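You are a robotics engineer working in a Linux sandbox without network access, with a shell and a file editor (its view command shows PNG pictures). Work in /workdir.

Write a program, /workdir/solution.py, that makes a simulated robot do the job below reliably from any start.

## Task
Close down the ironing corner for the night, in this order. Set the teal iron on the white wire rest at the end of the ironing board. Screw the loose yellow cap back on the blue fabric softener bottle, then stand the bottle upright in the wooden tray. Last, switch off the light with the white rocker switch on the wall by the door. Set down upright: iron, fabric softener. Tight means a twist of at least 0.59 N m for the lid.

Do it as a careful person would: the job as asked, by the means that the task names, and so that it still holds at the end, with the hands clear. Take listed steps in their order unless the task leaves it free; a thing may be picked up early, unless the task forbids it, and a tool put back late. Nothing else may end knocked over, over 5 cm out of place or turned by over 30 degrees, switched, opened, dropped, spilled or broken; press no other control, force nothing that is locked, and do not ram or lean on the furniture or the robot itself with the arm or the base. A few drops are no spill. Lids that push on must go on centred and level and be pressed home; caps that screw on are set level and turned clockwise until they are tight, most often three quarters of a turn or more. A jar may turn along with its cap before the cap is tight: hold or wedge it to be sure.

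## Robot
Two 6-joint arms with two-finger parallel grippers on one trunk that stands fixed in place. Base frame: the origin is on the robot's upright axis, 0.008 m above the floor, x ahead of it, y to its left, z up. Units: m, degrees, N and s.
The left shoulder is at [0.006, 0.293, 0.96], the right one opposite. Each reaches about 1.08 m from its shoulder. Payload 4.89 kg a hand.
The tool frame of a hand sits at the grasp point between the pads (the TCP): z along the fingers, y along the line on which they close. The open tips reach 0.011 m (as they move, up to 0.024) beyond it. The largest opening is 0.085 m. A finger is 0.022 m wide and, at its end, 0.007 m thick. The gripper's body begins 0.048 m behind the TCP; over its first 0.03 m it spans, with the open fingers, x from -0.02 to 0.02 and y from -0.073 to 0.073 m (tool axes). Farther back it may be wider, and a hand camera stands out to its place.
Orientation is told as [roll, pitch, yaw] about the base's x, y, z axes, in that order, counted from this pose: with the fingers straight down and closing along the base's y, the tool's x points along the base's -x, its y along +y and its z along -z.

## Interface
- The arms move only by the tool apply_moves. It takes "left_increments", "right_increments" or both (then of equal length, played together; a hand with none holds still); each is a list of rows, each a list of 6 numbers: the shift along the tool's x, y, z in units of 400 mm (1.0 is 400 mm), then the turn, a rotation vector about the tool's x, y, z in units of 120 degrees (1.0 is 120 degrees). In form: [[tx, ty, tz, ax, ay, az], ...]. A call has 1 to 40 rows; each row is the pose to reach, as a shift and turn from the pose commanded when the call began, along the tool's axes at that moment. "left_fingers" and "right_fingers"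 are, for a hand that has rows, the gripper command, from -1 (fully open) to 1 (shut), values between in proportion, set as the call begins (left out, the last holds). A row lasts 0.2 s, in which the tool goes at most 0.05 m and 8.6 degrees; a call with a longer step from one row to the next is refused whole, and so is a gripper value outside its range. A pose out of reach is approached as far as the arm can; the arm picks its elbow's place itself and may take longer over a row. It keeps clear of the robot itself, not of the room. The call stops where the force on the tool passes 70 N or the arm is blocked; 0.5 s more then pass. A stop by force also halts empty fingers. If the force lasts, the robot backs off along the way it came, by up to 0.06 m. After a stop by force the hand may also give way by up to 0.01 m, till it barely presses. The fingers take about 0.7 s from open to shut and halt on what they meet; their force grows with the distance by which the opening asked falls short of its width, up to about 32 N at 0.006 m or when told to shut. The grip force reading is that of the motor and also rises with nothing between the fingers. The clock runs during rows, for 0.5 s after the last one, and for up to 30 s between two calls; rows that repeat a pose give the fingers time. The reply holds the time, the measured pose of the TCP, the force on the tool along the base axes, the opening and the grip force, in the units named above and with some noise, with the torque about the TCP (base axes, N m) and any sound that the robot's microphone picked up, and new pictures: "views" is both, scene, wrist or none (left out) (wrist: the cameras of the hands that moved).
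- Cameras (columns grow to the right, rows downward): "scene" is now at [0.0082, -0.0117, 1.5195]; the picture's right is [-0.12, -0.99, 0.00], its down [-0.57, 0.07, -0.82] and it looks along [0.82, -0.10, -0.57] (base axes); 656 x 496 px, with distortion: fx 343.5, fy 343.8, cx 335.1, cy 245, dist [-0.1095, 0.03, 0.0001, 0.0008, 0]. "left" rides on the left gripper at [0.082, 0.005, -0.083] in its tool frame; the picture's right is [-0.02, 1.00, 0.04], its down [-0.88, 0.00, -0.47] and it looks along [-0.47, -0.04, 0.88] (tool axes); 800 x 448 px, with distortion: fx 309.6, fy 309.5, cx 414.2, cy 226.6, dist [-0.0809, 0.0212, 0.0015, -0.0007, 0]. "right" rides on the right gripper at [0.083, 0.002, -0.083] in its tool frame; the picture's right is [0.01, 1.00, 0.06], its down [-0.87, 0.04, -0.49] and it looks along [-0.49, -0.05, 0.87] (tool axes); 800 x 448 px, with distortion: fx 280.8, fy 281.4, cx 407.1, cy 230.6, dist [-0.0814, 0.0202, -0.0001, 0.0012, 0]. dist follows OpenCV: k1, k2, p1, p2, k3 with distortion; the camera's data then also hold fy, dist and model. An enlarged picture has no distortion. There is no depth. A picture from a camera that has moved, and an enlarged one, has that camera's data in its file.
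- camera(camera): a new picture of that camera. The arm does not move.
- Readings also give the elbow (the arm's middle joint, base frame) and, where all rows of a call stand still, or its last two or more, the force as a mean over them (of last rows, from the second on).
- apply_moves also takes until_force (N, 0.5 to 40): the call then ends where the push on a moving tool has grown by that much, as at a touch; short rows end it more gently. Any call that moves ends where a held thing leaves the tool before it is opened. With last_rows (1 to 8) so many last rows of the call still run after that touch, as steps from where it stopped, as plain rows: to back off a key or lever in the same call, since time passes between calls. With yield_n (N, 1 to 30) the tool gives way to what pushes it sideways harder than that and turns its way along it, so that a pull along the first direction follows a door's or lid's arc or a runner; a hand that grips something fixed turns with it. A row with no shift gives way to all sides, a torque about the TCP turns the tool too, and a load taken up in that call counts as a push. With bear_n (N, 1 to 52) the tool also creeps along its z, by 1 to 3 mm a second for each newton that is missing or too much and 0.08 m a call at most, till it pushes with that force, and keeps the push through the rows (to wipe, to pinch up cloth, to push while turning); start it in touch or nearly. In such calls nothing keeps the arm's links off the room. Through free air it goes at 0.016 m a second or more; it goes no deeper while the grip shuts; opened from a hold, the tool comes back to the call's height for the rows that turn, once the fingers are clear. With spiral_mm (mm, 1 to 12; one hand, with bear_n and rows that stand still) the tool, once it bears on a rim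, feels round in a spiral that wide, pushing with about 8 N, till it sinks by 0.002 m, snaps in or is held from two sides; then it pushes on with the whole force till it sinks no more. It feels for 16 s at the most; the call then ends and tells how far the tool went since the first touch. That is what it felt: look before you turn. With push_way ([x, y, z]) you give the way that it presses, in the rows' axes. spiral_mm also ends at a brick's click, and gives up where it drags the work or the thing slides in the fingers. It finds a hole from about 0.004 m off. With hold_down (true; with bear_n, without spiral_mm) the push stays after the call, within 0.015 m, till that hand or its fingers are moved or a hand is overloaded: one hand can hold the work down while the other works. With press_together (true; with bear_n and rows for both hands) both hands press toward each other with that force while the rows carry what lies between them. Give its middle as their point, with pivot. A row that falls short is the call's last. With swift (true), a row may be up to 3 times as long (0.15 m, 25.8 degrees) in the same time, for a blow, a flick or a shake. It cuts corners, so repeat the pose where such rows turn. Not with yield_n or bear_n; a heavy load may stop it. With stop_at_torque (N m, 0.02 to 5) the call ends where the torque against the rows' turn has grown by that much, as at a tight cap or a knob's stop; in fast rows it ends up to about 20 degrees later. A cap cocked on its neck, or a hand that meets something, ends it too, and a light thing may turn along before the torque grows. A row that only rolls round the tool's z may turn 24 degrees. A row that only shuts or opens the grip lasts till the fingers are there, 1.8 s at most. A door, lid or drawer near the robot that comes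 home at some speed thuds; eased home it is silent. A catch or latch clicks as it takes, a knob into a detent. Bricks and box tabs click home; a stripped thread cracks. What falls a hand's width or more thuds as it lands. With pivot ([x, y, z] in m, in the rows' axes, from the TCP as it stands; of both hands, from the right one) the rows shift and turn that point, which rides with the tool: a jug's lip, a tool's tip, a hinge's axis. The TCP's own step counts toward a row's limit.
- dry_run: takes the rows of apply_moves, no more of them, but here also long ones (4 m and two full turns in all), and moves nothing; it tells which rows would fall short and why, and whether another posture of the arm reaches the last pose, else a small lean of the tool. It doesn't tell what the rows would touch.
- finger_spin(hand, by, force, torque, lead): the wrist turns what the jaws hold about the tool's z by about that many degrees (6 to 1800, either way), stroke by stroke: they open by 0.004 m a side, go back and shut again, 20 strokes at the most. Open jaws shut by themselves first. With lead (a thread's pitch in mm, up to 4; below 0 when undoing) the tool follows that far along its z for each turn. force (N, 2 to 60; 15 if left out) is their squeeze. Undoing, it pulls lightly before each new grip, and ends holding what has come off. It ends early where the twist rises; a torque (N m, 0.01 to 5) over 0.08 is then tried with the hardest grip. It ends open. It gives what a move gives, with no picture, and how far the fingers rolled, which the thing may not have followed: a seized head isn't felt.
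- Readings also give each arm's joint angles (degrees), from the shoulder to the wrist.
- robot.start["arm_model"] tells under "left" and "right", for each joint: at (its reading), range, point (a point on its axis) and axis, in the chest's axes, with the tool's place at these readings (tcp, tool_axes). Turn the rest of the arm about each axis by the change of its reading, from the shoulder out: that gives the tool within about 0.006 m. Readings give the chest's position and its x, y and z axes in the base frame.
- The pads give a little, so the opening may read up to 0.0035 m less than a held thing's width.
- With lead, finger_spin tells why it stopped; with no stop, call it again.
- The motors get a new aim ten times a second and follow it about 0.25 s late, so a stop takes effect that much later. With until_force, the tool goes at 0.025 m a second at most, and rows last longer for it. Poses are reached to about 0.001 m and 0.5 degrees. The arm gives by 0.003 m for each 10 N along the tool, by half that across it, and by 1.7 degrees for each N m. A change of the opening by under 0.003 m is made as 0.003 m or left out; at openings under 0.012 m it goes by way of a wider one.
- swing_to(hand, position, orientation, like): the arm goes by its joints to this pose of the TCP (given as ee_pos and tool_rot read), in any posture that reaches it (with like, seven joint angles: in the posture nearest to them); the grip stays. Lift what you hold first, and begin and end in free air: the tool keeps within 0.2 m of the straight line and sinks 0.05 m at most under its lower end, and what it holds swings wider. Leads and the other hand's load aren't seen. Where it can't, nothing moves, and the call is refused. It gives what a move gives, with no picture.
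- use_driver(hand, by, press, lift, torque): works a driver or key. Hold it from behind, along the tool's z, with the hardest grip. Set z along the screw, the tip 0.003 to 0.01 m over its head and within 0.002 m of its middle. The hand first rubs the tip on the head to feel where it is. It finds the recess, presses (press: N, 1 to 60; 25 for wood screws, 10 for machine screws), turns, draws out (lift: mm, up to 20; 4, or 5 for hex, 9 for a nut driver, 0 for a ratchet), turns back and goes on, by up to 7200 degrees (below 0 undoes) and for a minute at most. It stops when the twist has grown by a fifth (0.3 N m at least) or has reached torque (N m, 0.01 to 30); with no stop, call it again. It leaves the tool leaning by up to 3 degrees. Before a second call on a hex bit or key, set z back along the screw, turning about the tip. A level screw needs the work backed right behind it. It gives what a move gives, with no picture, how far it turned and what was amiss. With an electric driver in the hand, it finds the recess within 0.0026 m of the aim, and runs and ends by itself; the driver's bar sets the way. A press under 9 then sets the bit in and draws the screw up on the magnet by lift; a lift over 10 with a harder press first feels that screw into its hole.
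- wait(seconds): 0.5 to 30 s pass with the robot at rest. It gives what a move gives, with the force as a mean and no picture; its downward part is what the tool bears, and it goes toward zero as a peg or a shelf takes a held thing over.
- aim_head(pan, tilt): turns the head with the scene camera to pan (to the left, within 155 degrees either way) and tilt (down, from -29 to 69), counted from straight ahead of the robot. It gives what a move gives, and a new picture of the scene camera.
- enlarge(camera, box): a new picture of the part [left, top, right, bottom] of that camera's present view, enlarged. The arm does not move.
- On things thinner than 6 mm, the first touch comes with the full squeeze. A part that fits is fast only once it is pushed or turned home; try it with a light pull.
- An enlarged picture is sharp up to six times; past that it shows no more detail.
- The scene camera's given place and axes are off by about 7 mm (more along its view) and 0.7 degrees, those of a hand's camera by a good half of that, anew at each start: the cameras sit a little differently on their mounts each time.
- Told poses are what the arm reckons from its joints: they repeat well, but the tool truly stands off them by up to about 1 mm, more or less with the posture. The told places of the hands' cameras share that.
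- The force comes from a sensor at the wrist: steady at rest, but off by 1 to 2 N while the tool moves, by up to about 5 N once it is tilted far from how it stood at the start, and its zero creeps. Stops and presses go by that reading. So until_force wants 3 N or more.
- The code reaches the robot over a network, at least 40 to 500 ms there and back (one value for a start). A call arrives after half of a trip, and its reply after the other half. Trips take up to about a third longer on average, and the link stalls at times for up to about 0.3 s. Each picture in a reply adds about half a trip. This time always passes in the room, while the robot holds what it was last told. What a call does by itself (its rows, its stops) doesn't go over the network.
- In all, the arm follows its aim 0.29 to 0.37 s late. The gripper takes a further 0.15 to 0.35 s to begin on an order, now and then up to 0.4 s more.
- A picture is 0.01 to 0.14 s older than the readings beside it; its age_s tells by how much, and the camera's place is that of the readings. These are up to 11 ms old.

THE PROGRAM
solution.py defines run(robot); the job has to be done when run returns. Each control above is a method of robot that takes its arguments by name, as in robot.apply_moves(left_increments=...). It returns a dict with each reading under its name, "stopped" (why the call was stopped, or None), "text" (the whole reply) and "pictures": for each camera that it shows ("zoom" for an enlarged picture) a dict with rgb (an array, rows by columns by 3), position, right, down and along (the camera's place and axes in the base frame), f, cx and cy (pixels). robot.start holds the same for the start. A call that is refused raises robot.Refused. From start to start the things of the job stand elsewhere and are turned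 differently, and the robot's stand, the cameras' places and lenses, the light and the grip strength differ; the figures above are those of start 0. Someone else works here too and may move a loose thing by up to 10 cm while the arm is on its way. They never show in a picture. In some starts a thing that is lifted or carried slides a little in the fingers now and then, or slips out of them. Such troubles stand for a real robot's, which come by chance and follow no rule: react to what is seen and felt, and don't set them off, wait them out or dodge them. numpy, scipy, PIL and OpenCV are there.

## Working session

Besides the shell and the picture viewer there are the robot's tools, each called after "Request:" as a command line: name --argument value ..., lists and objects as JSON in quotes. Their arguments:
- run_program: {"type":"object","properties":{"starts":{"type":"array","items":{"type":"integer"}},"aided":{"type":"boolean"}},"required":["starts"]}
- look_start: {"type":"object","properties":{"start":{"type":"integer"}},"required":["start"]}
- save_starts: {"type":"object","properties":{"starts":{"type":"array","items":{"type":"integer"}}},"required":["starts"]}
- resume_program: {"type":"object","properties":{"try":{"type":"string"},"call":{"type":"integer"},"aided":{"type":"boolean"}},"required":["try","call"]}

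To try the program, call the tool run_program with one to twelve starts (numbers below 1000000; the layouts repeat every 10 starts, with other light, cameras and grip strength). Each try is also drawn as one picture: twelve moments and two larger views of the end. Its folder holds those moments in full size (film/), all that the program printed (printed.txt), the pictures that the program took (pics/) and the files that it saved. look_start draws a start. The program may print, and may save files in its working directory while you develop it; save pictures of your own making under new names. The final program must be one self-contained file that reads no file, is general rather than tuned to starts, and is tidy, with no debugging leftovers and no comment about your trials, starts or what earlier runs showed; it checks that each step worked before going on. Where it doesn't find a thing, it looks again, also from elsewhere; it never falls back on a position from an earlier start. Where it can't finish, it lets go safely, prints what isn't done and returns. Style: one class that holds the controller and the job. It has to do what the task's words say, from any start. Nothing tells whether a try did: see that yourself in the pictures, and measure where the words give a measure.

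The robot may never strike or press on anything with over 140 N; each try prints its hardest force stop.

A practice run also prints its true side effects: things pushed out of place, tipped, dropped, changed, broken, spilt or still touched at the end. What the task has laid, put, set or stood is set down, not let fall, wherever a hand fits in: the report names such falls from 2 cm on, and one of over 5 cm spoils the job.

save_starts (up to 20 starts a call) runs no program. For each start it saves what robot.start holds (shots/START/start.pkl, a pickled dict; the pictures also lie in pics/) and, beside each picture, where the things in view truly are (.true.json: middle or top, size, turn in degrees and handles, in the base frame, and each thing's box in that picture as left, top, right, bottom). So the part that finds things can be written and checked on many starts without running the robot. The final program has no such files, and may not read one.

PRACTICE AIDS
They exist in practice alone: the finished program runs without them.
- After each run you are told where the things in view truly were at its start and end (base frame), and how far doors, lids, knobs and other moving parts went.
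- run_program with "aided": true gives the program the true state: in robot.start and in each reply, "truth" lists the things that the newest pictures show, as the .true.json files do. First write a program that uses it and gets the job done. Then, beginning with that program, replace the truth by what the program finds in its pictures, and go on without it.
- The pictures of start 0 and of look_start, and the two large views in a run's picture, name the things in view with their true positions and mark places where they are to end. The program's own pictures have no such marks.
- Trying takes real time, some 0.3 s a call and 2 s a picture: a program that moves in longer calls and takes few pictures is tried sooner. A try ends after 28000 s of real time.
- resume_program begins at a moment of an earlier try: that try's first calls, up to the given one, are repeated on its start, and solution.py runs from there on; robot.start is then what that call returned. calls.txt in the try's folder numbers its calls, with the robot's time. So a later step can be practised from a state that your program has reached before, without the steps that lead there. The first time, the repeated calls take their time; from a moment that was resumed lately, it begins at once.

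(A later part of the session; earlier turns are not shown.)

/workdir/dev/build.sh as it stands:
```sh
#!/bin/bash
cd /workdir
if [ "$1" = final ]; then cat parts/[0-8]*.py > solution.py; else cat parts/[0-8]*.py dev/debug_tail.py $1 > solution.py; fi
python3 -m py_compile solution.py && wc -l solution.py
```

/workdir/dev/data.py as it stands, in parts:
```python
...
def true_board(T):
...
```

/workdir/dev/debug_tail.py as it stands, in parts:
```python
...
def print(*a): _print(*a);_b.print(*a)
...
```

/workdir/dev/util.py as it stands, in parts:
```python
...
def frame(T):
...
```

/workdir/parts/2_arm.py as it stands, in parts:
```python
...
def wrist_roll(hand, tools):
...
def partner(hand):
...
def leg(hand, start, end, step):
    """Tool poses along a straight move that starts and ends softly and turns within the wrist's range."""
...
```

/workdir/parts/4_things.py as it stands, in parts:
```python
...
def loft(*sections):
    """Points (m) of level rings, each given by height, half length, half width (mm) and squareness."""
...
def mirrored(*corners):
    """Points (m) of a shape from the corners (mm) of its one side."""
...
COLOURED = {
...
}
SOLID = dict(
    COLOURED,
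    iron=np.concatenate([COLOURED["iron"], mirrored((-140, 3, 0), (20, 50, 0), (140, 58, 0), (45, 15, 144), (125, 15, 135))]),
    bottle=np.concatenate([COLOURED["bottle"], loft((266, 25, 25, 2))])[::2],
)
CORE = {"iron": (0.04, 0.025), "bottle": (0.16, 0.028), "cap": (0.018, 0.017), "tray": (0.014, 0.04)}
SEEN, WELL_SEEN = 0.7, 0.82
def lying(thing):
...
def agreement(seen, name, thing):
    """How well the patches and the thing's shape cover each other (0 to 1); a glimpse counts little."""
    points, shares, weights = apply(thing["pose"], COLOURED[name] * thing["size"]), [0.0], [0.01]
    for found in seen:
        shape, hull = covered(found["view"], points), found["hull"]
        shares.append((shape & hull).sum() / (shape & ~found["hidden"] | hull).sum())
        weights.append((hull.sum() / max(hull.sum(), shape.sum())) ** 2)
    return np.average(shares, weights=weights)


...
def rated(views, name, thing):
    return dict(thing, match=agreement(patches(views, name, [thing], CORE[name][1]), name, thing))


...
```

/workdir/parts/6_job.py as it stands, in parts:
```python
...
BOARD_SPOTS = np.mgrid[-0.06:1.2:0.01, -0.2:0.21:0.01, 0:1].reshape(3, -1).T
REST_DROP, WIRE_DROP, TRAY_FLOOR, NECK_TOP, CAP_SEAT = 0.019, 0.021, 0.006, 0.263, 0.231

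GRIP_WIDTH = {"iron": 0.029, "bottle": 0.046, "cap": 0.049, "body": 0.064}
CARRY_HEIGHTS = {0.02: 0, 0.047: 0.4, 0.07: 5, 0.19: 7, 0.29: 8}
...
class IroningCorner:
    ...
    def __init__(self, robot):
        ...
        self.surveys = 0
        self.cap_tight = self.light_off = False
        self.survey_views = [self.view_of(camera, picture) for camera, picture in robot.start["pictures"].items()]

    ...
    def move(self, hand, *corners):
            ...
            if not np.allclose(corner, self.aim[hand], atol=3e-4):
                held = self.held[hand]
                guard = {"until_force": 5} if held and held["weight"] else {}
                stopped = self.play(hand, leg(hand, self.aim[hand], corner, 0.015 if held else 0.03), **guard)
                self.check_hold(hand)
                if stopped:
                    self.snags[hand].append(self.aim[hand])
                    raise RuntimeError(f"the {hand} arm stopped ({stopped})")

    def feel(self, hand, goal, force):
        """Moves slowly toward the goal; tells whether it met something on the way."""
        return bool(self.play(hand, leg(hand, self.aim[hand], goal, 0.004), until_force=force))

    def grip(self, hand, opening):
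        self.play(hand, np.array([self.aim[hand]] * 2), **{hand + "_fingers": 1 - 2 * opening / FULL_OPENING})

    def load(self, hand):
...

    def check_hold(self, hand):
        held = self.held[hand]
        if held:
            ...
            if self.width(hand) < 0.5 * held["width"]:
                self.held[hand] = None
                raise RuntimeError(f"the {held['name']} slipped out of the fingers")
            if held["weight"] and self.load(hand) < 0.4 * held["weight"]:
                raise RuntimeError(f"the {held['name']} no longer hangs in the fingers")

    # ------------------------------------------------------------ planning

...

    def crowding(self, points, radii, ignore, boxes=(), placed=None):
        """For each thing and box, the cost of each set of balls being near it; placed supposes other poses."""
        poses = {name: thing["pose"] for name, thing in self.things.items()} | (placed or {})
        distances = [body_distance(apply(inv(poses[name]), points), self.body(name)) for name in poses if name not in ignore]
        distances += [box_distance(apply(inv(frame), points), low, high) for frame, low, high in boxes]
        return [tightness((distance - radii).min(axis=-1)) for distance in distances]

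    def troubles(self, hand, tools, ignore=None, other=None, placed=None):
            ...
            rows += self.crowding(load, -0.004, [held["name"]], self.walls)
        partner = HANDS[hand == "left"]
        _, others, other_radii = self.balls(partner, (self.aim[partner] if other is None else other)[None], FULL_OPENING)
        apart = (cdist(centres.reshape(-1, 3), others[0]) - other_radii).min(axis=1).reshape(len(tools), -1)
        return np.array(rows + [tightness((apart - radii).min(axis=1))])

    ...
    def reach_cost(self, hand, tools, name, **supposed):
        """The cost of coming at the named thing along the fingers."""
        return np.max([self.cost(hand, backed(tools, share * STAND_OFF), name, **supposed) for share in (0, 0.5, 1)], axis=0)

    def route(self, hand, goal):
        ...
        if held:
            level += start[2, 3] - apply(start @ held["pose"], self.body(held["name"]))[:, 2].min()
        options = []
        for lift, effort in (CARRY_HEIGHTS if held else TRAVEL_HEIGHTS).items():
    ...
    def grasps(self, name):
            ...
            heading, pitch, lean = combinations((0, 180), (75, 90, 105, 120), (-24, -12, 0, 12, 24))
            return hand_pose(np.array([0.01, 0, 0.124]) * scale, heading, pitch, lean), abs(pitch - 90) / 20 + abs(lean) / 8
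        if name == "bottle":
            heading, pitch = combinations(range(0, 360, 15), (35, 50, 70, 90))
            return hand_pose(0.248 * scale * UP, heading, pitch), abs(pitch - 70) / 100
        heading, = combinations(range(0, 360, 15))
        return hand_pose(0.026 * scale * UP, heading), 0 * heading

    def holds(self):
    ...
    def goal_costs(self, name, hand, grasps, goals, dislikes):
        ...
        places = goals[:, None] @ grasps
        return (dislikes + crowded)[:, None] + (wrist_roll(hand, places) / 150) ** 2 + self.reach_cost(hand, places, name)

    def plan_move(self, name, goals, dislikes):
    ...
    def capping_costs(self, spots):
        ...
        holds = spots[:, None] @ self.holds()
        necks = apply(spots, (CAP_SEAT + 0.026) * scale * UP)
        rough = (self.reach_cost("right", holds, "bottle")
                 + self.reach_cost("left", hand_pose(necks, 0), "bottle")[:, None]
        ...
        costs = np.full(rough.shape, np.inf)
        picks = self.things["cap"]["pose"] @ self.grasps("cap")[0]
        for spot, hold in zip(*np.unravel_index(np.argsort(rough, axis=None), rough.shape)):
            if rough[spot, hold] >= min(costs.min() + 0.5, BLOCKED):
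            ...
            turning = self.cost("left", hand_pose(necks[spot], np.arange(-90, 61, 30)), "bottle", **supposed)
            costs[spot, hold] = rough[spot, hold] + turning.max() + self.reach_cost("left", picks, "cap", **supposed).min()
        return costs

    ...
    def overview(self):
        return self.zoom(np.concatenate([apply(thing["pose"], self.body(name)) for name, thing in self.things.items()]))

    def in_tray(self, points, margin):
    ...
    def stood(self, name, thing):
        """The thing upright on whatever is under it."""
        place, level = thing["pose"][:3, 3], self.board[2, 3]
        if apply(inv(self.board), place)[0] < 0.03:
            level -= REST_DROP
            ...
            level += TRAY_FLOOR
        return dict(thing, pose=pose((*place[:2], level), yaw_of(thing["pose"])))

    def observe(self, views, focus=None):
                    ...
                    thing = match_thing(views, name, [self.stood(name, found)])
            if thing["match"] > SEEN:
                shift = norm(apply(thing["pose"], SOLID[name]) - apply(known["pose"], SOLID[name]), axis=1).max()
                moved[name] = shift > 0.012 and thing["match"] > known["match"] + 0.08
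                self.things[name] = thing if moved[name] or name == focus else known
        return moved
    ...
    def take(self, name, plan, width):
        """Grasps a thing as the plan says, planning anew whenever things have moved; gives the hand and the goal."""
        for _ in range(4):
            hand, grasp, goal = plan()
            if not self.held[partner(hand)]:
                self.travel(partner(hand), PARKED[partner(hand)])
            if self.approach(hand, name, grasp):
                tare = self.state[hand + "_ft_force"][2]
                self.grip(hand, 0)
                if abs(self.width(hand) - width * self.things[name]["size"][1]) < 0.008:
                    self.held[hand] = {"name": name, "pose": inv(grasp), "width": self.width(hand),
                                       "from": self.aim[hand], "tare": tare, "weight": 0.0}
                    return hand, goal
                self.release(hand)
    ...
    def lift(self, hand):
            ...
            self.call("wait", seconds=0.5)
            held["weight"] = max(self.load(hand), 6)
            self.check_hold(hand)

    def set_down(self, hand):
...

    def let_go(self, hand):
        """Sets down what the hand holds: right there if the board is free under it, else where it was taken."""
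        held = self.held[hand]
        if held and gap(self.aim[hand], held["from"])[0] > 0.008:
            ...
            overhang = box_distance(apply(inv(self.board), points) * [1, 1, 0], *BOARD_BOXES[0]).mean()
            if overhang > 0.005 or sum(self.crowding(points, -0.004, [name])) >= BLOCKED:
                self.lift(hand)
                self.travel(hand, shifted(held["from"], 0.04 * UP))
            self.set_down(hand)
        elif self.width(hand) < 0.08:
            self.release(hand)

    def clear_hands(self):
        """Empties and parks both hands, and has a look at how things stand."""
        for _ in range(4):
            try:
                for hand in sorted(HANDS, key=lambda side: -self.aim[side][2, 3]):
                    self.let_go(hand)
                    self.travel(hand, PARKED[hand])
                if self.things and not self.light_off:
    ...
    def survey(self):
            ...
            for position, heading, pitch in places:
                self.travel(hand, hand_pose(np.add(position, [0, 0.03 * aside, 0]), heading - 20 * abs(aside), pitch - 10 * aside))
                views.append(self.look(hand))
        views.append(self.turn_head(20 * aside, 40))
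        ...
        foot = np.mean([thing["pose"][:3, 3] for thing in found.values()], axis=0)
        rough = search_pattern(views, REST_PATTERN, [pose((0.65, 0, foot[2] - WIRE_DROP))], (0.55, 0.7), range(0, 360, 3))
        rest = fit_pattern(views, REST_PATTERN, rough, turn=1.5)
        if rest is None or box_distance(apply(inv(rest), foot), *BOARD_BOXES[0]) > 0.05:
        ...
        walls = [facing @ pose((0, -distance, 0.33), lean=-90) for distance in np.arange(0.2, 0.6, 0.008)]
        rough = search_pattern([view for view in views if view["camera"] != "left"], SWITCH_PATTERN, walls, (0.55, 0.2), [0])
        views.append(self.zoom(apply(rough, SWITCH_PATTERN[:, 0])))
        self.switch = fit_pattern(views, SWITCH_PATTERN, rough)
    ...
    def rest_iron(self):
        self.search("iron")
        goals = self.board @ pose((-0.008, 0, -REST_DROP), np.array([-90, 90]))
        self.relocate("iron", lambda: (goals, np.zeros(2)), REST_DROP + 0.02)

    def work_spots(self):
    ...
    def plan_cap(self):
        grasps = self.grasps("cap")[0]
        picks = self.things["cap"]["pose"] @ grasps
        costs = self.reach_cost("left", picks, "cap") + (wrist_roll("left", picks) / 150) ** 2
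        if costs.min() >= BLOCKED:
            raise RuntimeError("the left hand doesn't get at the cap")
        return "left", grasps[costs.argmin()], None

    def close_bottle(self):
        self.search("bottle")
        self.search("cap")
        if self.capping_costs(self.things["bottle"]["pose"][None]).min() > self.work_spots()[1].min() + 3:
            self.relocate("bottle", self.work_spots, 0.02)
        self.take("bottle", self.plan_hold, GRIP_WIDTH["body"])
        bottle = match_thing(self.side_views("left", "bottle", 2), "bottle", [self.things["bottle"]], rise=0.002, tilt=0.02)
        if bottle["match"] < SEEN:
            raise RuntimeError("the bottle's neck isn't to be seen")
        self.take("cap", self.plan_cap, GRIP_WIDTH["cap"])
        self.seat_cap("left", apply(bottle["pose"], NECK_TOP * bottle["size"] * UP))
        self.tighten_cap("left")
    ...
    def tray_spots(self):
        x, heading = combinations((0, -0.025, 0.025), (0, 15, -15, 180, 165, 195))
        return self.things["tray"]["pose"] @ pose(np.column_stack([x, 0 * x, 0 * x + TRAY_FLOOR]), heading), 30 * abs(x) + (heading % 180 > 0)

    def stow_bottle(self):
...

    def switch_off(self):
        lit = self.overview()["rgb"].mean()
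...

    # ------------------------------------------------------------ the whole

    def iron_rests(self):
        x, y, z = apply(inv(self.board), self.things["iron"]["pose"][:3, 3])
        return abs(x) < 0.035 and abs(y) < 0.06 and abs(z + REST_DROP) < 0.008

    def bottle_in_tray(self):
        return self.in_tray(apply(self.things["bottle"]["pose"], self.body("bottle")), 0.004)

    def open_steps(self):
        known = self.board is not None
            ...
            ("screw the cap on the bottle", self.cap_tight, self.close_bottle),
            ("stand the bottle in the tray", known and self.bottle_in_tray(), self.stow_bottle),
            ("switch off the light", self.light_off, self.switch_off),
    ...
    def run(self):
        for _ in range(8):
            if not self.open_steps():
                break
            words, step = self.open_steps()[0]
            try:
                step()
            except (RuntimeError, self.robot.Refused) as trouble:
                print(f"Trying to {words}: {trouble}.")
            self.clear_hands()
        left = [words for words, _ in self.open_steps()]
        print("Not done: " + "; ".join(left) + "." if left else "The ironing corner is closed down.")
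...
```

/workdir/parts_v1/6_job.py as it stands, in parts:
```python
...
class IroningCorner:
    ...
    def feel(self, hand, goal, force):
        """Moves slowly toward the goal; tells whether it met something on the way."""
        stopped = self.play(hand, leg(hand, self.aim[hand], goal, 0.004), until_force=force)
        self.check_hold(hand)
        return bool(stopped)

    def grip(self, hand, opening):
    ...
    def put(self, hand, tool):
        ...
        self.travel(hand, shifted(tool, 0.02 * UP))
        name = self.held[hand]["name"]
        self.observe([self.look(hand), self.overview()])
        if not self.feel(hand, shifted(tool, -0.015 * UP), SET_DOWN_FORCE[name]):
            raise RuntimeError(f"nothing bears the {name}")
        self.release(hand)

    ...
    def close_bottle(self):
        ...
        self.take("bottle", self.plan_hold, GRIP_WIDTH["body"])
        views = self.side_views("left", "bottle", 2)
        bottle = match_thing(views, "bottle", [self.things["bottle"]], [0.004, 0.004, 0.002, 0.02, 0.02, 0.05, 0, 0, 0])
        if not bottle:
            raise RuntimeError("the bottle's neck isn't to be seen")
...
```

Request:
resume_program --try "017_start45" --call 160 --aided true

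```text
start 45: the program ran to its end; ended at 302 s after 13 calls; force stops 0; side effects: fabric softener is still touched; picture: runs/022_start45/film.png
truly, at the start (base frame, m): iron middle [0.583, -0.01, 0.95], turned -36.0 degrees; ironing board iron rest top [0.482, -0.126, 0.856], turned 43.0 degrees; fabric softener middle [0.799, -0.041, 1.006], turned 38.0 degrees; guest amenity tray top [0.961, 0.38, 0.881], turned -21.0 degrees; laundry light switch middle [0.667, -0.36, 1.196], turned to 12.0 degrees (shut -12.0, open 12.0)
truly, at the end (base frame, m): iron middle [0.473, -0.129, 0.932], turned -47.0 degrees; fabric softener middle [0.52, 0.054, 1.006], turned 26.0 degrees; guest amenity tray top [0.961, 0.38, 0.881], turned -21.0 degrees; laundry light switch middle [0.667, -0.36, 1.196], turned to 12.0 degrees (shut -12.0, open 12.0); iron heat dial middle [0.484, -0.14, 0.935], turned to 0.0 degrees (shut 0.0, open 270.0); lid middle [0.662, 0.178, 0.893], turned 40.0 degrees
truly, parts that move: laundry light switch turns from -12 (shut) to 12 (open) degrees: 12 at the start, 12 to 12 on the way, 12 at the end; iron heat dial turns from 0 (shut) to 270 (open) degrees: 0 at the start, 0 to 0 on the way, 0 at the end
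0.29 [0.662, 0.178, 0.893] 0
0.29 [0.662, 0.178, 0.893] 0
0.29 [0.662, 0.178, 0.893] 0
0.29 [0.662, 0.178, 0.893] 0
cpu 0 calls 13 pictures 6
```

```bash
cd /workdir; rm -rf parts_v2; cp -r parts parts_v2; python3 - <<'E'
import re
def sub(path,pairs):
    s=open(path).read()
    for a,b in pairs:
        assert s.count(a)==1,(path,a,s.count(a))
        s=s.replace(a,b)
    open(path,'w').write(s)
sub('parts/4_things.py',[
('''SOLID = dict(
    COLOURED,
    iron=np.concatenate([COLOURED["iron"], mirrored((-140, 3, 0), (20, 50, 0), (140, 58, 0), (45, 15, 144), (125, 15, 135))]),
    bottle=np.concatenate([COLOURED["bottle"], loft((266, 25, 25, 2))])[::2],
)
''','''SOLE_AND_HANDLE = mirrored((-140, 3, 0), (20, 50, 0), (140, 58, 0), (45, 15, 144), (125, 15, 135))
SOLID = dict(COLOURED, iron=np.concatenate([COLOURED["iron"], SOLE_AND_HANDLE]),
             bottle=np.concatenate([COLOURED["bottle"], loft((0, 50, 27, 2.8), (266, 25, 25, 2))])[::2])
# The height and the radius of a ball that lies well inside each thing's colour.
'''),
('''    """How well the patches and the thing's shape cover each other (0 to 1); a glimpse counts little."""
    points, shares, weights = apply(thing["pose"], COLOURED[name] * thing["size"]), [0.0], [0.01]
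    for found in seen:
        shape, hull = covered(found["view"], points), found["hull"]
        shares.append((shape & hull).sum() / (shape & ~found["hidden"] | hull).sum())
        weights.append((hull.sum() / max(hull.sum(), shape.sum())) ** 2)
    return np.average(shares, weights=weights)
''','''    """How well the patches and the thing's shape cover each other, and how much of it shows (each 0 to 1)."""
    points, overlaps, shares = apply(thing["pose"], COLOURED[name] * thing["size"]), [0.0], [0.1]
    for found in seen:
        shape, hull = covered(found["view"], points), found["hull"]
        overlaps.append((shape & hull).sum() / (shape & ~found["hidden"] | hull).sum())
        shares.append(hull.sum() / max(hull.sum(), shape.sum()))
    return np.average(overlaps, weights=np.square(shares)), max(shares)
'''),
('''    return dict(thing, match=agreement(patches(views, name, [thing], CORE[name][1]), name, thing))
''','''    match, share = agreement(patches(views, name, [thing], CORE[name][1]), name, thing)
    return dict(thing, match=match, share=share)
'''),
])
sub('parts/6_job.py',[
('''        self.cap_tight = self.light_off = False
''','''        self.cap_handled = self.cap_tight = self.light_off = False
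'''),
('''        distances = [body_distance(apply(inv(poses[name]), points), self.body(name)) for name in poses if name not in ignore]
''','''        distances = [body_distance(apply(inv(poses[name]), points), self.body(name))
                     for name in poses if name not in ignore]
'''),
('''        partner = HANDS[hand == "left"]
        _, others, other_radii = self.balls(partner, (self.aim[partner] if other is None else other)[None], FULL_OPENING)
''','''        other = self.aim[partner(hand)] if other is None else other
        _, others, other_radii = self.balls(partner(hand), other[None], FULL_OPENING)
'''),
('''        """The cost of coming at the named thing along the fingers."""
        return np.max([self.cost(hand, backed(tools, share * STAND_OFF), name, **supposed) for share in (0, 0.5, 1)], axis=0)
''','''        """The cost of coming at the named thing along the fingers; an idle other hand counts as parked."""
        if not self.held[partner(hand)]:
            supposed.setdefault("other", PARKED[partner(hand)])
        stages = np.array([backed(tools, share * STAND_OFF) for share in (0, 0.5, 1)])
        return self.cost(hand, stages, name, **supposed).max(axis=0)
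'''),
('''            return hand_pose(np.array([0.01, 0, 0.124]) * scale, heading, pitch, lean), abs(pitch - 90) / 20 + abs(lean) / 8
''','''            handle = np.array([0.01, 0, 0.124]) * scale
            return hand_pose(handle, heading, pitch, lean), abs(pitch - 90) / 20 + abs(lean) / 8
'''),
('''        heading, = combinations(range(0, 360, 15))
        return hand_pose(0.026 * scale * UP, heading), 0 * heading
''','''        heading, pitch = combinations((0, 180), range(5, 360, 10))
        return backed(hand_pose(0.018 * scale * UP, heading, pitch), 0.011), np.zeros(len(pitch))
'''),
('''        necks = apply(spots, (CAP_SEAT + 0.026) * scale * UP)
''','''        necks = apply(spots, (CAP_SEAT + CAP_GRIP) * scale * UP)
'''),
('''        picks = self.things["cap"]["pose"] @ self.grasps("cap")[0]
''','''        picks = self.things["cap"]["pose"] @ CAP_GRASPS
'''),
('''REST_DROP, WIRE_DROP, TRAY_FLOOR, NECK_TOP, CAP_SEAT = 0.019, 0.021, 0.006, 0.263, 0.231

''','''REST_DROP, WIRE_DROP, TRAY_FLOOR = 0.019, 0.021, 0.006
NECK_TOP, CAP_SEAT, CAP_GRIP = 0.263, 0.231, 0.026

CAP_GRASPS = hand_pose(CAP_GRIP * UP, np.arange(0, 360, 15))
'''),
('''        """The thing upright on whatever is under it."""
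        place, level = thing["pose"][:3, 3], self.board[2, 3]
''','''        """The thing at rest on whatever is under it; a tumbled cap stays on its side or its top."""
        place, nod = thing["pose"][:3, 3], 90 * round(tilt_of(thing["pose"]) / 90)
        level = self.board[2, 3] - apply(pose(nod=nod), SOLID[name] * thing["size"])[:, 2].min()
'''),
('''        return dict(thing, pose=pose((*place[:2], level), yaw_of(thing["pose"])))
''','''        return dict(thing, pose=pose((*place[:2], level), yaw_of(thing["pose"] @ pose(nod=-nod)), nod=nod))
'''),
('''                moved[name] = shift > 0.012 and thing["match"] > known["match"] + 0.08
''','''                moved[name] = shift > 0.012 and (thing["match"] - known["match"]) * thing["share"] > 0.07
'''),
('''            if thing["match"] > SEEN:
''','''            if thing["match"] > SEEN and thing["share"] > 0.3:
'''),
('''        return self.zoom(np.concatenate([apply(thing["pose"], self.body(name)) for name, thing in self.things.items()]))
''','''        return self.zoom(np.concatenate([self.outline(name) for name in self.things]))
'''),
('''    def crowding(self,''','''    def outline(self, name):
        return apply(self.things[name]["pose"], self.body(name))

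    def crowding(self,'''),
('''            level += start[2, 3] - apply(start @ held["pose"], self.body(held["name"]))[:, 2].min()
''','''            level += start[2, 3] - self.outline(held["name"])[:, 2].min()
'''),
('''        held = self.held[hand]
        lowest = apply(self.aim[hand] @ held["pose"], self.body(held["name"]))[:, 2].min()
        depth = lowest - self.stood(held["name"], self.things[held["name"]])["pose"][2, 3] + 0.015
        if not self.feel(hand, shifted(self.aim[hand], -depth * UP), max(self.load(hand) + 1, 4)):
            raise RuntimeError(f"nothing bears the {held['name']}")
''','''        name = self.held[hand]["name"]
        depth = (self.things[name]["pose"] - self.stood(name, self.things[name])["pose"])[2, 3] + 0.025
        if not self.feel(hand, shifted(self.aim[hand], -depth * UP), max(self.load(hand) + 1, 4)):
            raise RuntimeError(f"nothing bears the {name}")
'''),
('''        return bool(self.play(hand, leg(hand, self.aim[hand], goal, 0.004), until_force=force))
''','''        stopped = self.play(hand, leg(hand, self.aim[hand], goal, 0.004), until_force=force)
        self.check_hold(hand)
        return bool(stopped)
'''),
('''                self.check_hold(hand)
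                if stopped:
''','''                self.check_hold(hand, hanging=True)
                if stopped:
'''),
('''    def check_hold(self, hand):
        held''','''    def check_hold(self, hand, hanging=False):
        """Keeps track of what the hand holds, and makes sure that it is still there."""
        held'''),
('''            if held["weight"] and self.load(hand)''','''            if hanging and held["weight"] and self.load(hand)'''),
('''            held["weight"] = max(self.load(hand), 6)
            self.check_hold(hand)
''','''            held["weight"] = max(self.load(hand), 6)
            self.check_hold(hand, hanging=True)
'''),
('''    def let_go(self, hand):
        """Sets down what the hand holds: right there if the board is free under it, else where it was taken."""
''','''    def withdraw(self, hand, anywhere):
        """Parks the hand. It sets its load down right there if the board is free, else where it took it."""
'''),
('''            if overhang > 0.005 or sum(self.crowding(points, -0.004, [name])) >= BLOCKED:
''','''            if not anywhere and (overhang > 0.005 or sum(self.crowding(points, -0.004, [name])) >= BLOCKED):
'''),
('''        elif self.width(hand) < 0.08:
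            self.release(hand)
''','''        elif self.width(hand) < 0.08:
            self.release(hand)
        self.travel(hand, PARKED[hand])

    def attempt(self, words, step, *arguments):
        try:
            step(*arguments)
        except (RuntimeError, self.robot.Refused) as trouble:
            print(f"Trying to {words}: {trouble}.")
'''),
('''        for _ in range(4):
            try:
                for hand in sorted(HANDS, key=lambda side: -self.aim[side][2, 3]):
                    self.let_go(hand)
                    self.travel(hand, PARKED[hand])
                if self.things and not self.light_off:
                    self.observe([self.overview()])
                return
            except (RuntimeError, self.robot.Refused) as trouble:
                print(f"While clearing the hands: {trouble}.")
''','''        for anywhere in (False, False, True):
            for hand in sorted(HANDS, key=lambda side: -self.aim[side][2, 3]):
                self.attempt(f"withdraw the {hand} hand", self.withdraw, hand, anywhere)
        if self.things and not self.light_off:
            self.observe([self.overview()])
'''),
('''                self.travel(hand, hand_pose(np.add(position, [0, 0.03 * aside, 0]), heading - 20 * abs(aside), pitch - 10 * aside))
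''','''                lookout = hand_pose(position, heading - 20 * abs(aside), pitch - 10 * aside)
                self.travel(hand, shifted(lookout, (0, 0.03 * aside, 0)))
'''),
('''        rough = search_pattern([view for view in views if view["camera"] != "left"], SWITCH_PATTERN, walls, (0.55, 0.2), [0])
''','''        wall_views = [view for view in views if view["camera"] != "left"]
        rough = search_pattern(wall_views, SWITCH_PATTERN, walls, (0.55, 0.2), [0])
'''),
('''        rough = search_pattern(views, REST_PATTERN, [pose((0.65, 0, foot[2] - WIRE_DROP))], (0.55, 0.7), range(0, 360, 3))
''','''        plane = pose((0.65, 0, foot[2] - WIRE_DROP))
        rough = search_pattern(views, REST_PATTERN, [plane], (0.55, 0.7), range(0, 360, 3))
'''),
('''        grasps = self.grasps("cap")[0]
        picks = self.things["cap"]["pose"] @ grasps
''','''        picks = self.things["cap"]["pose"] @ CAP_GRASPS
'''),
('''        return "left", grasps[costs.argmin()], None
''','''        return "left", CAP_GRASPS[costs.argmin()], None

    def turned_cap(self, change):
        """The cap as it would come to rest after this change in its own frame."""
        return self.stood("cap", dict(self.things["cap"], pose=self.things["cap"]["pose"] @ change))

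    def rolled_spots(self):
        rolled = self.turned_cap(pose(nod=-90))["pose"]
        goals = pose(rolled[:3, 3], np.arange(0, 360, 30)) @ shifted(rolled, -rolled[:3, 3])
        return goals, np.zeros(len(goals))

    def feel_cap_top(self):
        """Tells by touch whether a cap that stands on end has its closed top up."""
        hand, grasp, _ = self.plan_cap()
        tool = self.things["cap"]["pose"] @ grasp
        self.travel(partner(hand), PARKED[partner(hand)])
        self.travel(hand, backed(tool, STAND_OFF))
        self.grip(hand, 0)
        touched = self.feel(hand, backed(tool, 0.018), 4)
        self.move(hand, backed(tool, STAND_OFF))
        self.grip(hand, FULL_OPENING)
        return touched

    def right_cap(self):
        """Looks how the cap has come to lie, and rolls it by quarter turns until its mouth is down."""
        self.things["cap"]["pose"] = pose(self.outline("cap").mean(axis=0))
        sides = pose(heading=np.arange(0, 180, 45), nod=90) @ pose(-0.018 * UP)
        starts = [self.turned_cap(change) for change in (pose(), *sides)]
        self.things["cap"] = match_thing(self.side_views("left", "cap", 3), "cap", starts, shift=0.02, turn=1.0)
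        for _ in range(4):
            if not lying(self.things["cap"]):
                if self.feel_cap_top():
                    return
                self.things["cap"] = self.turned_cap(pose(nod=180))
            self.relocate("cap", self.rolled_spots, 0.02)
        raise RuntimeError("the cap can't be turned mouth down")
'''),
('''        self.search("cap")
        if self.capping''','''        self.search("cap")
        if self.cap_handled:
            self.right_cap()
        if self.capping'''),
('''        bottle = match_thing(self.side_views("left", "bottle", 2), "bottle", [self.things["bottle"]], rise=0.002, tilt=0.02)
''','''        views = self.side_views("left", "bottle", 2)
        bottle = match_thing(views, "bottle", [self.things["bottle"]], rise=0.002, tilt=0.02)
'''),
('''        self.seat_cap("left", apply''','''        self.cap_handled = True
        self.seat_cap("left", apply'''),
('''            self.check_hold(hand)
            if on_rim[2, 3] - self.aim[hand][2, 3] < 0.014:
                self.play(hand, np.array([self.aim[hand]] * 5), bear_n=10, spiral_mm=spiral)
            if touched and on_rim[2, 3] - self.aim[hand][2, 3] >= 0.014:
                self.play(hand, np.array([self.aim[hand]] * 10), bear_n=10)
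                return
''','''            seated = max(on_rim[2, 3], self.aim[hand][2, 3]) - 0.014
            if self.aim[hand][2, 3] > seated:
                self.dwell(hand, 5, bear_n=10, spiral_mm=spiral)
            if touched and self.aim[hand][2, 3] <= seated:
                self.dwell(hand, 10, bear_n=10)
                return
'''),
('''    def grip(self, hand, opening):
        self.play(hand, np.array([self.aim[hand]] * 2), **{hand + "_fingers": 1 - 2 * opening / FULL_OPENING})
''','''    def dwell(self, hand, rows, **options):
        self.play(hand, np.array([self.aim[hand]] * rows), **options)

    def grip(self, hand, opening):
        self.dwell(hand, 2, **{hand + "_fingers": 1 - 2 * opening / FULL_OPENING})
'''),
('''        self.held[hand] = None
        reply = self.call("finger_spin", hand=hand, by=900, force=15, torque=0.8, lead=3)
        self.settle(hand)
        self.release(hand)
        self.cap_tight = "torque asked" in (reply["stopped"] or "")
''','''        """Turns the seated cap until it is tight; if it binds at once, it is backed off and started anew."""
        self.held[hand], rolled = None, 0.0
        for torque in (0.8, 0.7, 0.7):
            if self.cap_tight:
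                self.call("finger_spin", hand=hand, by=-180, force=25, lead=-3)
            reply = self.call("finger_spin", hand=hand, by=720, force=15, torque=torque, lead=3)
            rolled += reply["fingers rolled"]
            self.cap_tight = "torque asked" in (reply["stopped"] or "")
            if self.cap_tight and rolled > 120:
                break
        self.settle(hand)
        self.release(hand)
'''),
('''        return self.things["tray"]["pose"] @ pose(np.column_stack([x, 0 * x, 0 * x + TRAY_FLOOR]), heading), 30 * abs(x) + (heading % 180 > 0)
''','''        spots = pose(np.outer(x, [1, 0, 0]) + TRAY_FLOOR * UP, heading)
        return self.things["tray"]["pose"] @ spots, 30 * abs(x) + (heading % 180 > 0)
'''),
('''        x, y, z = apply(inv(self.board), self.things["iron"]["pose"][:3, 3])
        return abs(x) < 0.035 and abs(y) < 0.06 and abs(z + REST_DROP) < 0.008
''','''        return np.all(np.abs(apply(inv(self.board @ IRON_SEATS[0]), self.outline("iron"))[:, :2]) < (0.17, 0.075))
'''),
('''        goals = self.board @ pose((-0.008, 0, -REST_DROP), np.array([-90, 90]))
        self.relocate("iron", lambda: (goals, np.zeros(2)), REST_DROP + 0.02)
''','''        self.relocate("iron", lambda: (self.board @ IRON_SEATS, np.zeros(2)), REST_DROP + 0.02)
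'''),
('''CAP_GRASPS = hand''','''IRON_SEATS = pose((-0.008, 0, -REST_DROP), np.array([-90, 90]))
CAP_GRASPS = hand'''),
('''    def bottle_in_tray(self):
        return self.in_tray(apply(self.things["bottle"]["pose"], self.body("bottle")), 0.004)

''',''),
('known and self.bottle_in_tray()','known and self.in_tray(self.outline("bottle"), 0.004)'),
('''            if not self.open_steps():
                break
            words, step = self.open_steps()[0]
            try:
                step()
            except (RuntimeError, self.robot.Refused) as trouble:
                print(f"Trying to {words}: {trouble}.")
            self.clear_hands()
''','''            if self.open_steps():
                self.attempt(*self.open_steps()[0])
                self.clear_hands()
'''),
('for _ in range(8):','for _ in range(12):'),
])
s=open('parts/6_job.py').read()
a=s.index('    def switch_off(self):');b=s.index('    # ------------------------------------------------------------ the whole')
s=s[:a]+'''    def press_rocker(self, hand, below, force):
        """Presses the rocker so far below its middle with the edge of the shut fingers."""
        turn, pitch = combinations((0, 10, 20, -10), (25, 35))
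        spot, out = apply(self.switch, (0, below, ROCKER_FACE)), self.switch[:3, 2]
        tools = hand_pose(spot, yaw_of(self.switch) - 90 + turn, pitch) @ pose((0.011, 0, -0.024))
        tool = tools[np.argmin(self.cost(hand, shifted(tools, 0.08 * out)) + abs(turn) / 30 + pitch / 20)]
        self.travel(hand, shifted(tool, 0.08 * out))
        self.settle(hand)
        self.move(hand, shifted(tool, 0.025 * out))
        self.feel(hand, shifted(tool, -0.025 * out), force)
        self.move(hand, shifted(tool, 0.08 * out))

    def switch_off(self):
        lit = self.overview()["rgb"].mean()
        self.grip("right", 0)
        for below, force in ((0.009, 12), (0.012, 25), (0.007, 42), (-0.009, 25)):
            self.press_rocker("right", below, force)
            self.light_off = self.overview()["rgb"].mean() < 0.6 * lit
            if self.light_off:
                self.grip("right", FULL_OPENING)
                return
        raise RuntimeError("the light stays on")

'''+s[b:]
open('parts/6_job.py','w').write(s)
E
dev/build.sh; awk 'length>120{print FILENAME": "FNR}' parts/*.py
```

```text
1260 solution.py
parts/6_job.py: 230
parts/6_job.py: 258
```

```bash
cd /workdir; python3 - <<'E'
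def sub(path,pairs):
    s=open(path).read()
    for a,b in pairs:
        assert s.count(a)==1,(path,a,s.count(a))
        s=s.replace(a,b)
    open(path,'w').write(s)
open('dev/sub.py','w').write('''def sub(path,pairs):
    s=open(path).read()
    for a,b in pairs:
        assert s.count(a)==1,(path,a,s.count(a))
        s=s.replace(a,b)
    open(path,'w').write(s)
''')
sub('parts/6_job.py',[('''else where it took it."""
''','''else where it took it."""
        self.check_hold(hand)
'''),
('''        return (dislikes + crowded)[:, None] + (wrist_roll(hand, places) / 150) ** 2 + self.reach_cost(hand, places, name)
''','''        rolled = (wrist_roll(hand, places) / 150) ** 2
        return (dislikes + crowded)[:, None] + rolled + self.reach_cost(hand, places, name)
'''),
('''            costs[spot, hold] = rough[spot, hold] + turning.max() + self.reach_cost("left", picks, "cap", **supposed).min()
''','''            picking = self.reach_cost("left", picks, "cap", **supposed)
            costs[spot, hold] = rough[spot, hold] + turning.max() + picking.min()
''')])
E
python3 - <<'E'
exec(open('/workdir/dev/data.py').read())
for s in range(12):
    T=pickle.load(open(f'/workdir/runs/010_start{s}/pics.pkl','rb'))[1];B=inv(true_board(T));y=yaw_of(inv(B))
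    print(s,'robot',B[:3,3],round(y),*[f"{k[:4]} {apply(B,t.get('centre',t.get('top')))[:2]} {(t['yaw']-y+180)%360-180:.0f}" for k in ('iron','fabric softener','lid','guest amenity tray') for t in [T[k]]],'sw',apply(B,T['laundry light switch']['pivot']))
E
```

```text
0 robot [-0.27  0.48 -0.87] 46 iron [ 0.16 -0.07] -86 fabr [ 0.45 -0.02] 83 lid [0.34 0.1 ] 0 gues [0.66 0.06] -126 sw [-0.12 -0.24  0.32]
1 robot [-0.25  0.38 -0.88] 50 iron [0.11 0.04] 75 fabr [ 0.35 -0.09] 170 lid [0.34 0.1 ] 0 gues [ 0.6  -0.03] -137 sw [-0.05 -0.3   0.32]
2 robot [-0.28  0.37 -0.88] 48 iron [0.16 0.06] -105 fabr [ 0.31 -0.05] -123 lid [0.34 0.1 ] 0 gues [0.61 0.04] -66 sw [-0.12 -0.38  0.32]
3 robot [-0.23  0.43 -0.89] 39 iron [0.13 0.03] 95 fabr [ 0.33 -0.01] -177 lid [0.34 0.1 ] 0 gues [0.58 0.07] -94 sw [-0.07 -0.3   0.32]
4 robot [-0.3   0.45 -0.87] 50 iron [ 0.2  -0.11] 164 fabr [0.49 0.12] -43 lid [0.34 0.1 ] -0 gues [ 0.53 -0.08] 8 sw [-0.18 -0.3   0.32]
5 robot [-0.27  0.42 -0.88] 43 iron [0.15 0.02] -79 fabr [ 0.29 -0.15] -5 lid [0.34 0.1 ] 0 gues [0.7  0.04] -64 sw [-0.02 -0.3   0.32]
6 robot [-0.26  0.45 -0.89] 39 iron [0.17 0.  ] -76 fabr [ 0.32 -0.01] -55 lid [0.34 0.1 ] -0 gues [0.54 0.06] -150 sw [-0.04 -0.3   0.32]
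7 robot [-0.41  0.41 -0.88] 51 iron [ 0.18 -0.01] -92 fabr [ 0.29 -0.06] 79 lid [0.34 0.1 ] -0 gues [ 0.61 -0.06] 179 sw [-0.22 -0.3   0.32]
8 robot [-0.3   0.35 -0.88] 41 iron [ 0.16 -0.04] 52 fabr [ 0.44 -0.04] -73 lid [0.34 0.1 ] 0 gues [0.72 0.06] 169 sw [-0.12 -0.33  0.32]
9 robot [-0.25  0.37 -0.88] 40 iron [ 0.19 -0.01] -101 fabr [ 0.32 -0.06] -74 lid [0.34 0.1 ] 0 gues [ 0.58 -0.1 ] 104 sw [-0.04 -0.3   0.32]
10 robot [-0.27  0.48 -0.87] 46 iron [ 0.16 -0.07] -86 fabr [ 0.45 -0.02] 83 lid [0.34 0.1 ] 0 gues [0.66 0.06] -126 sw [-0.12 -0.24  0.32]
11 robot [-0.25  0.38 -0.88] 50 iron [0.11 0.04] 75 fabr [ 0.35 -0.09] 170 lid [0.34 0.1 ] 0 gues [ 0.6  -0.03] -137 sw [-0.05 -0.3   0.32]
```

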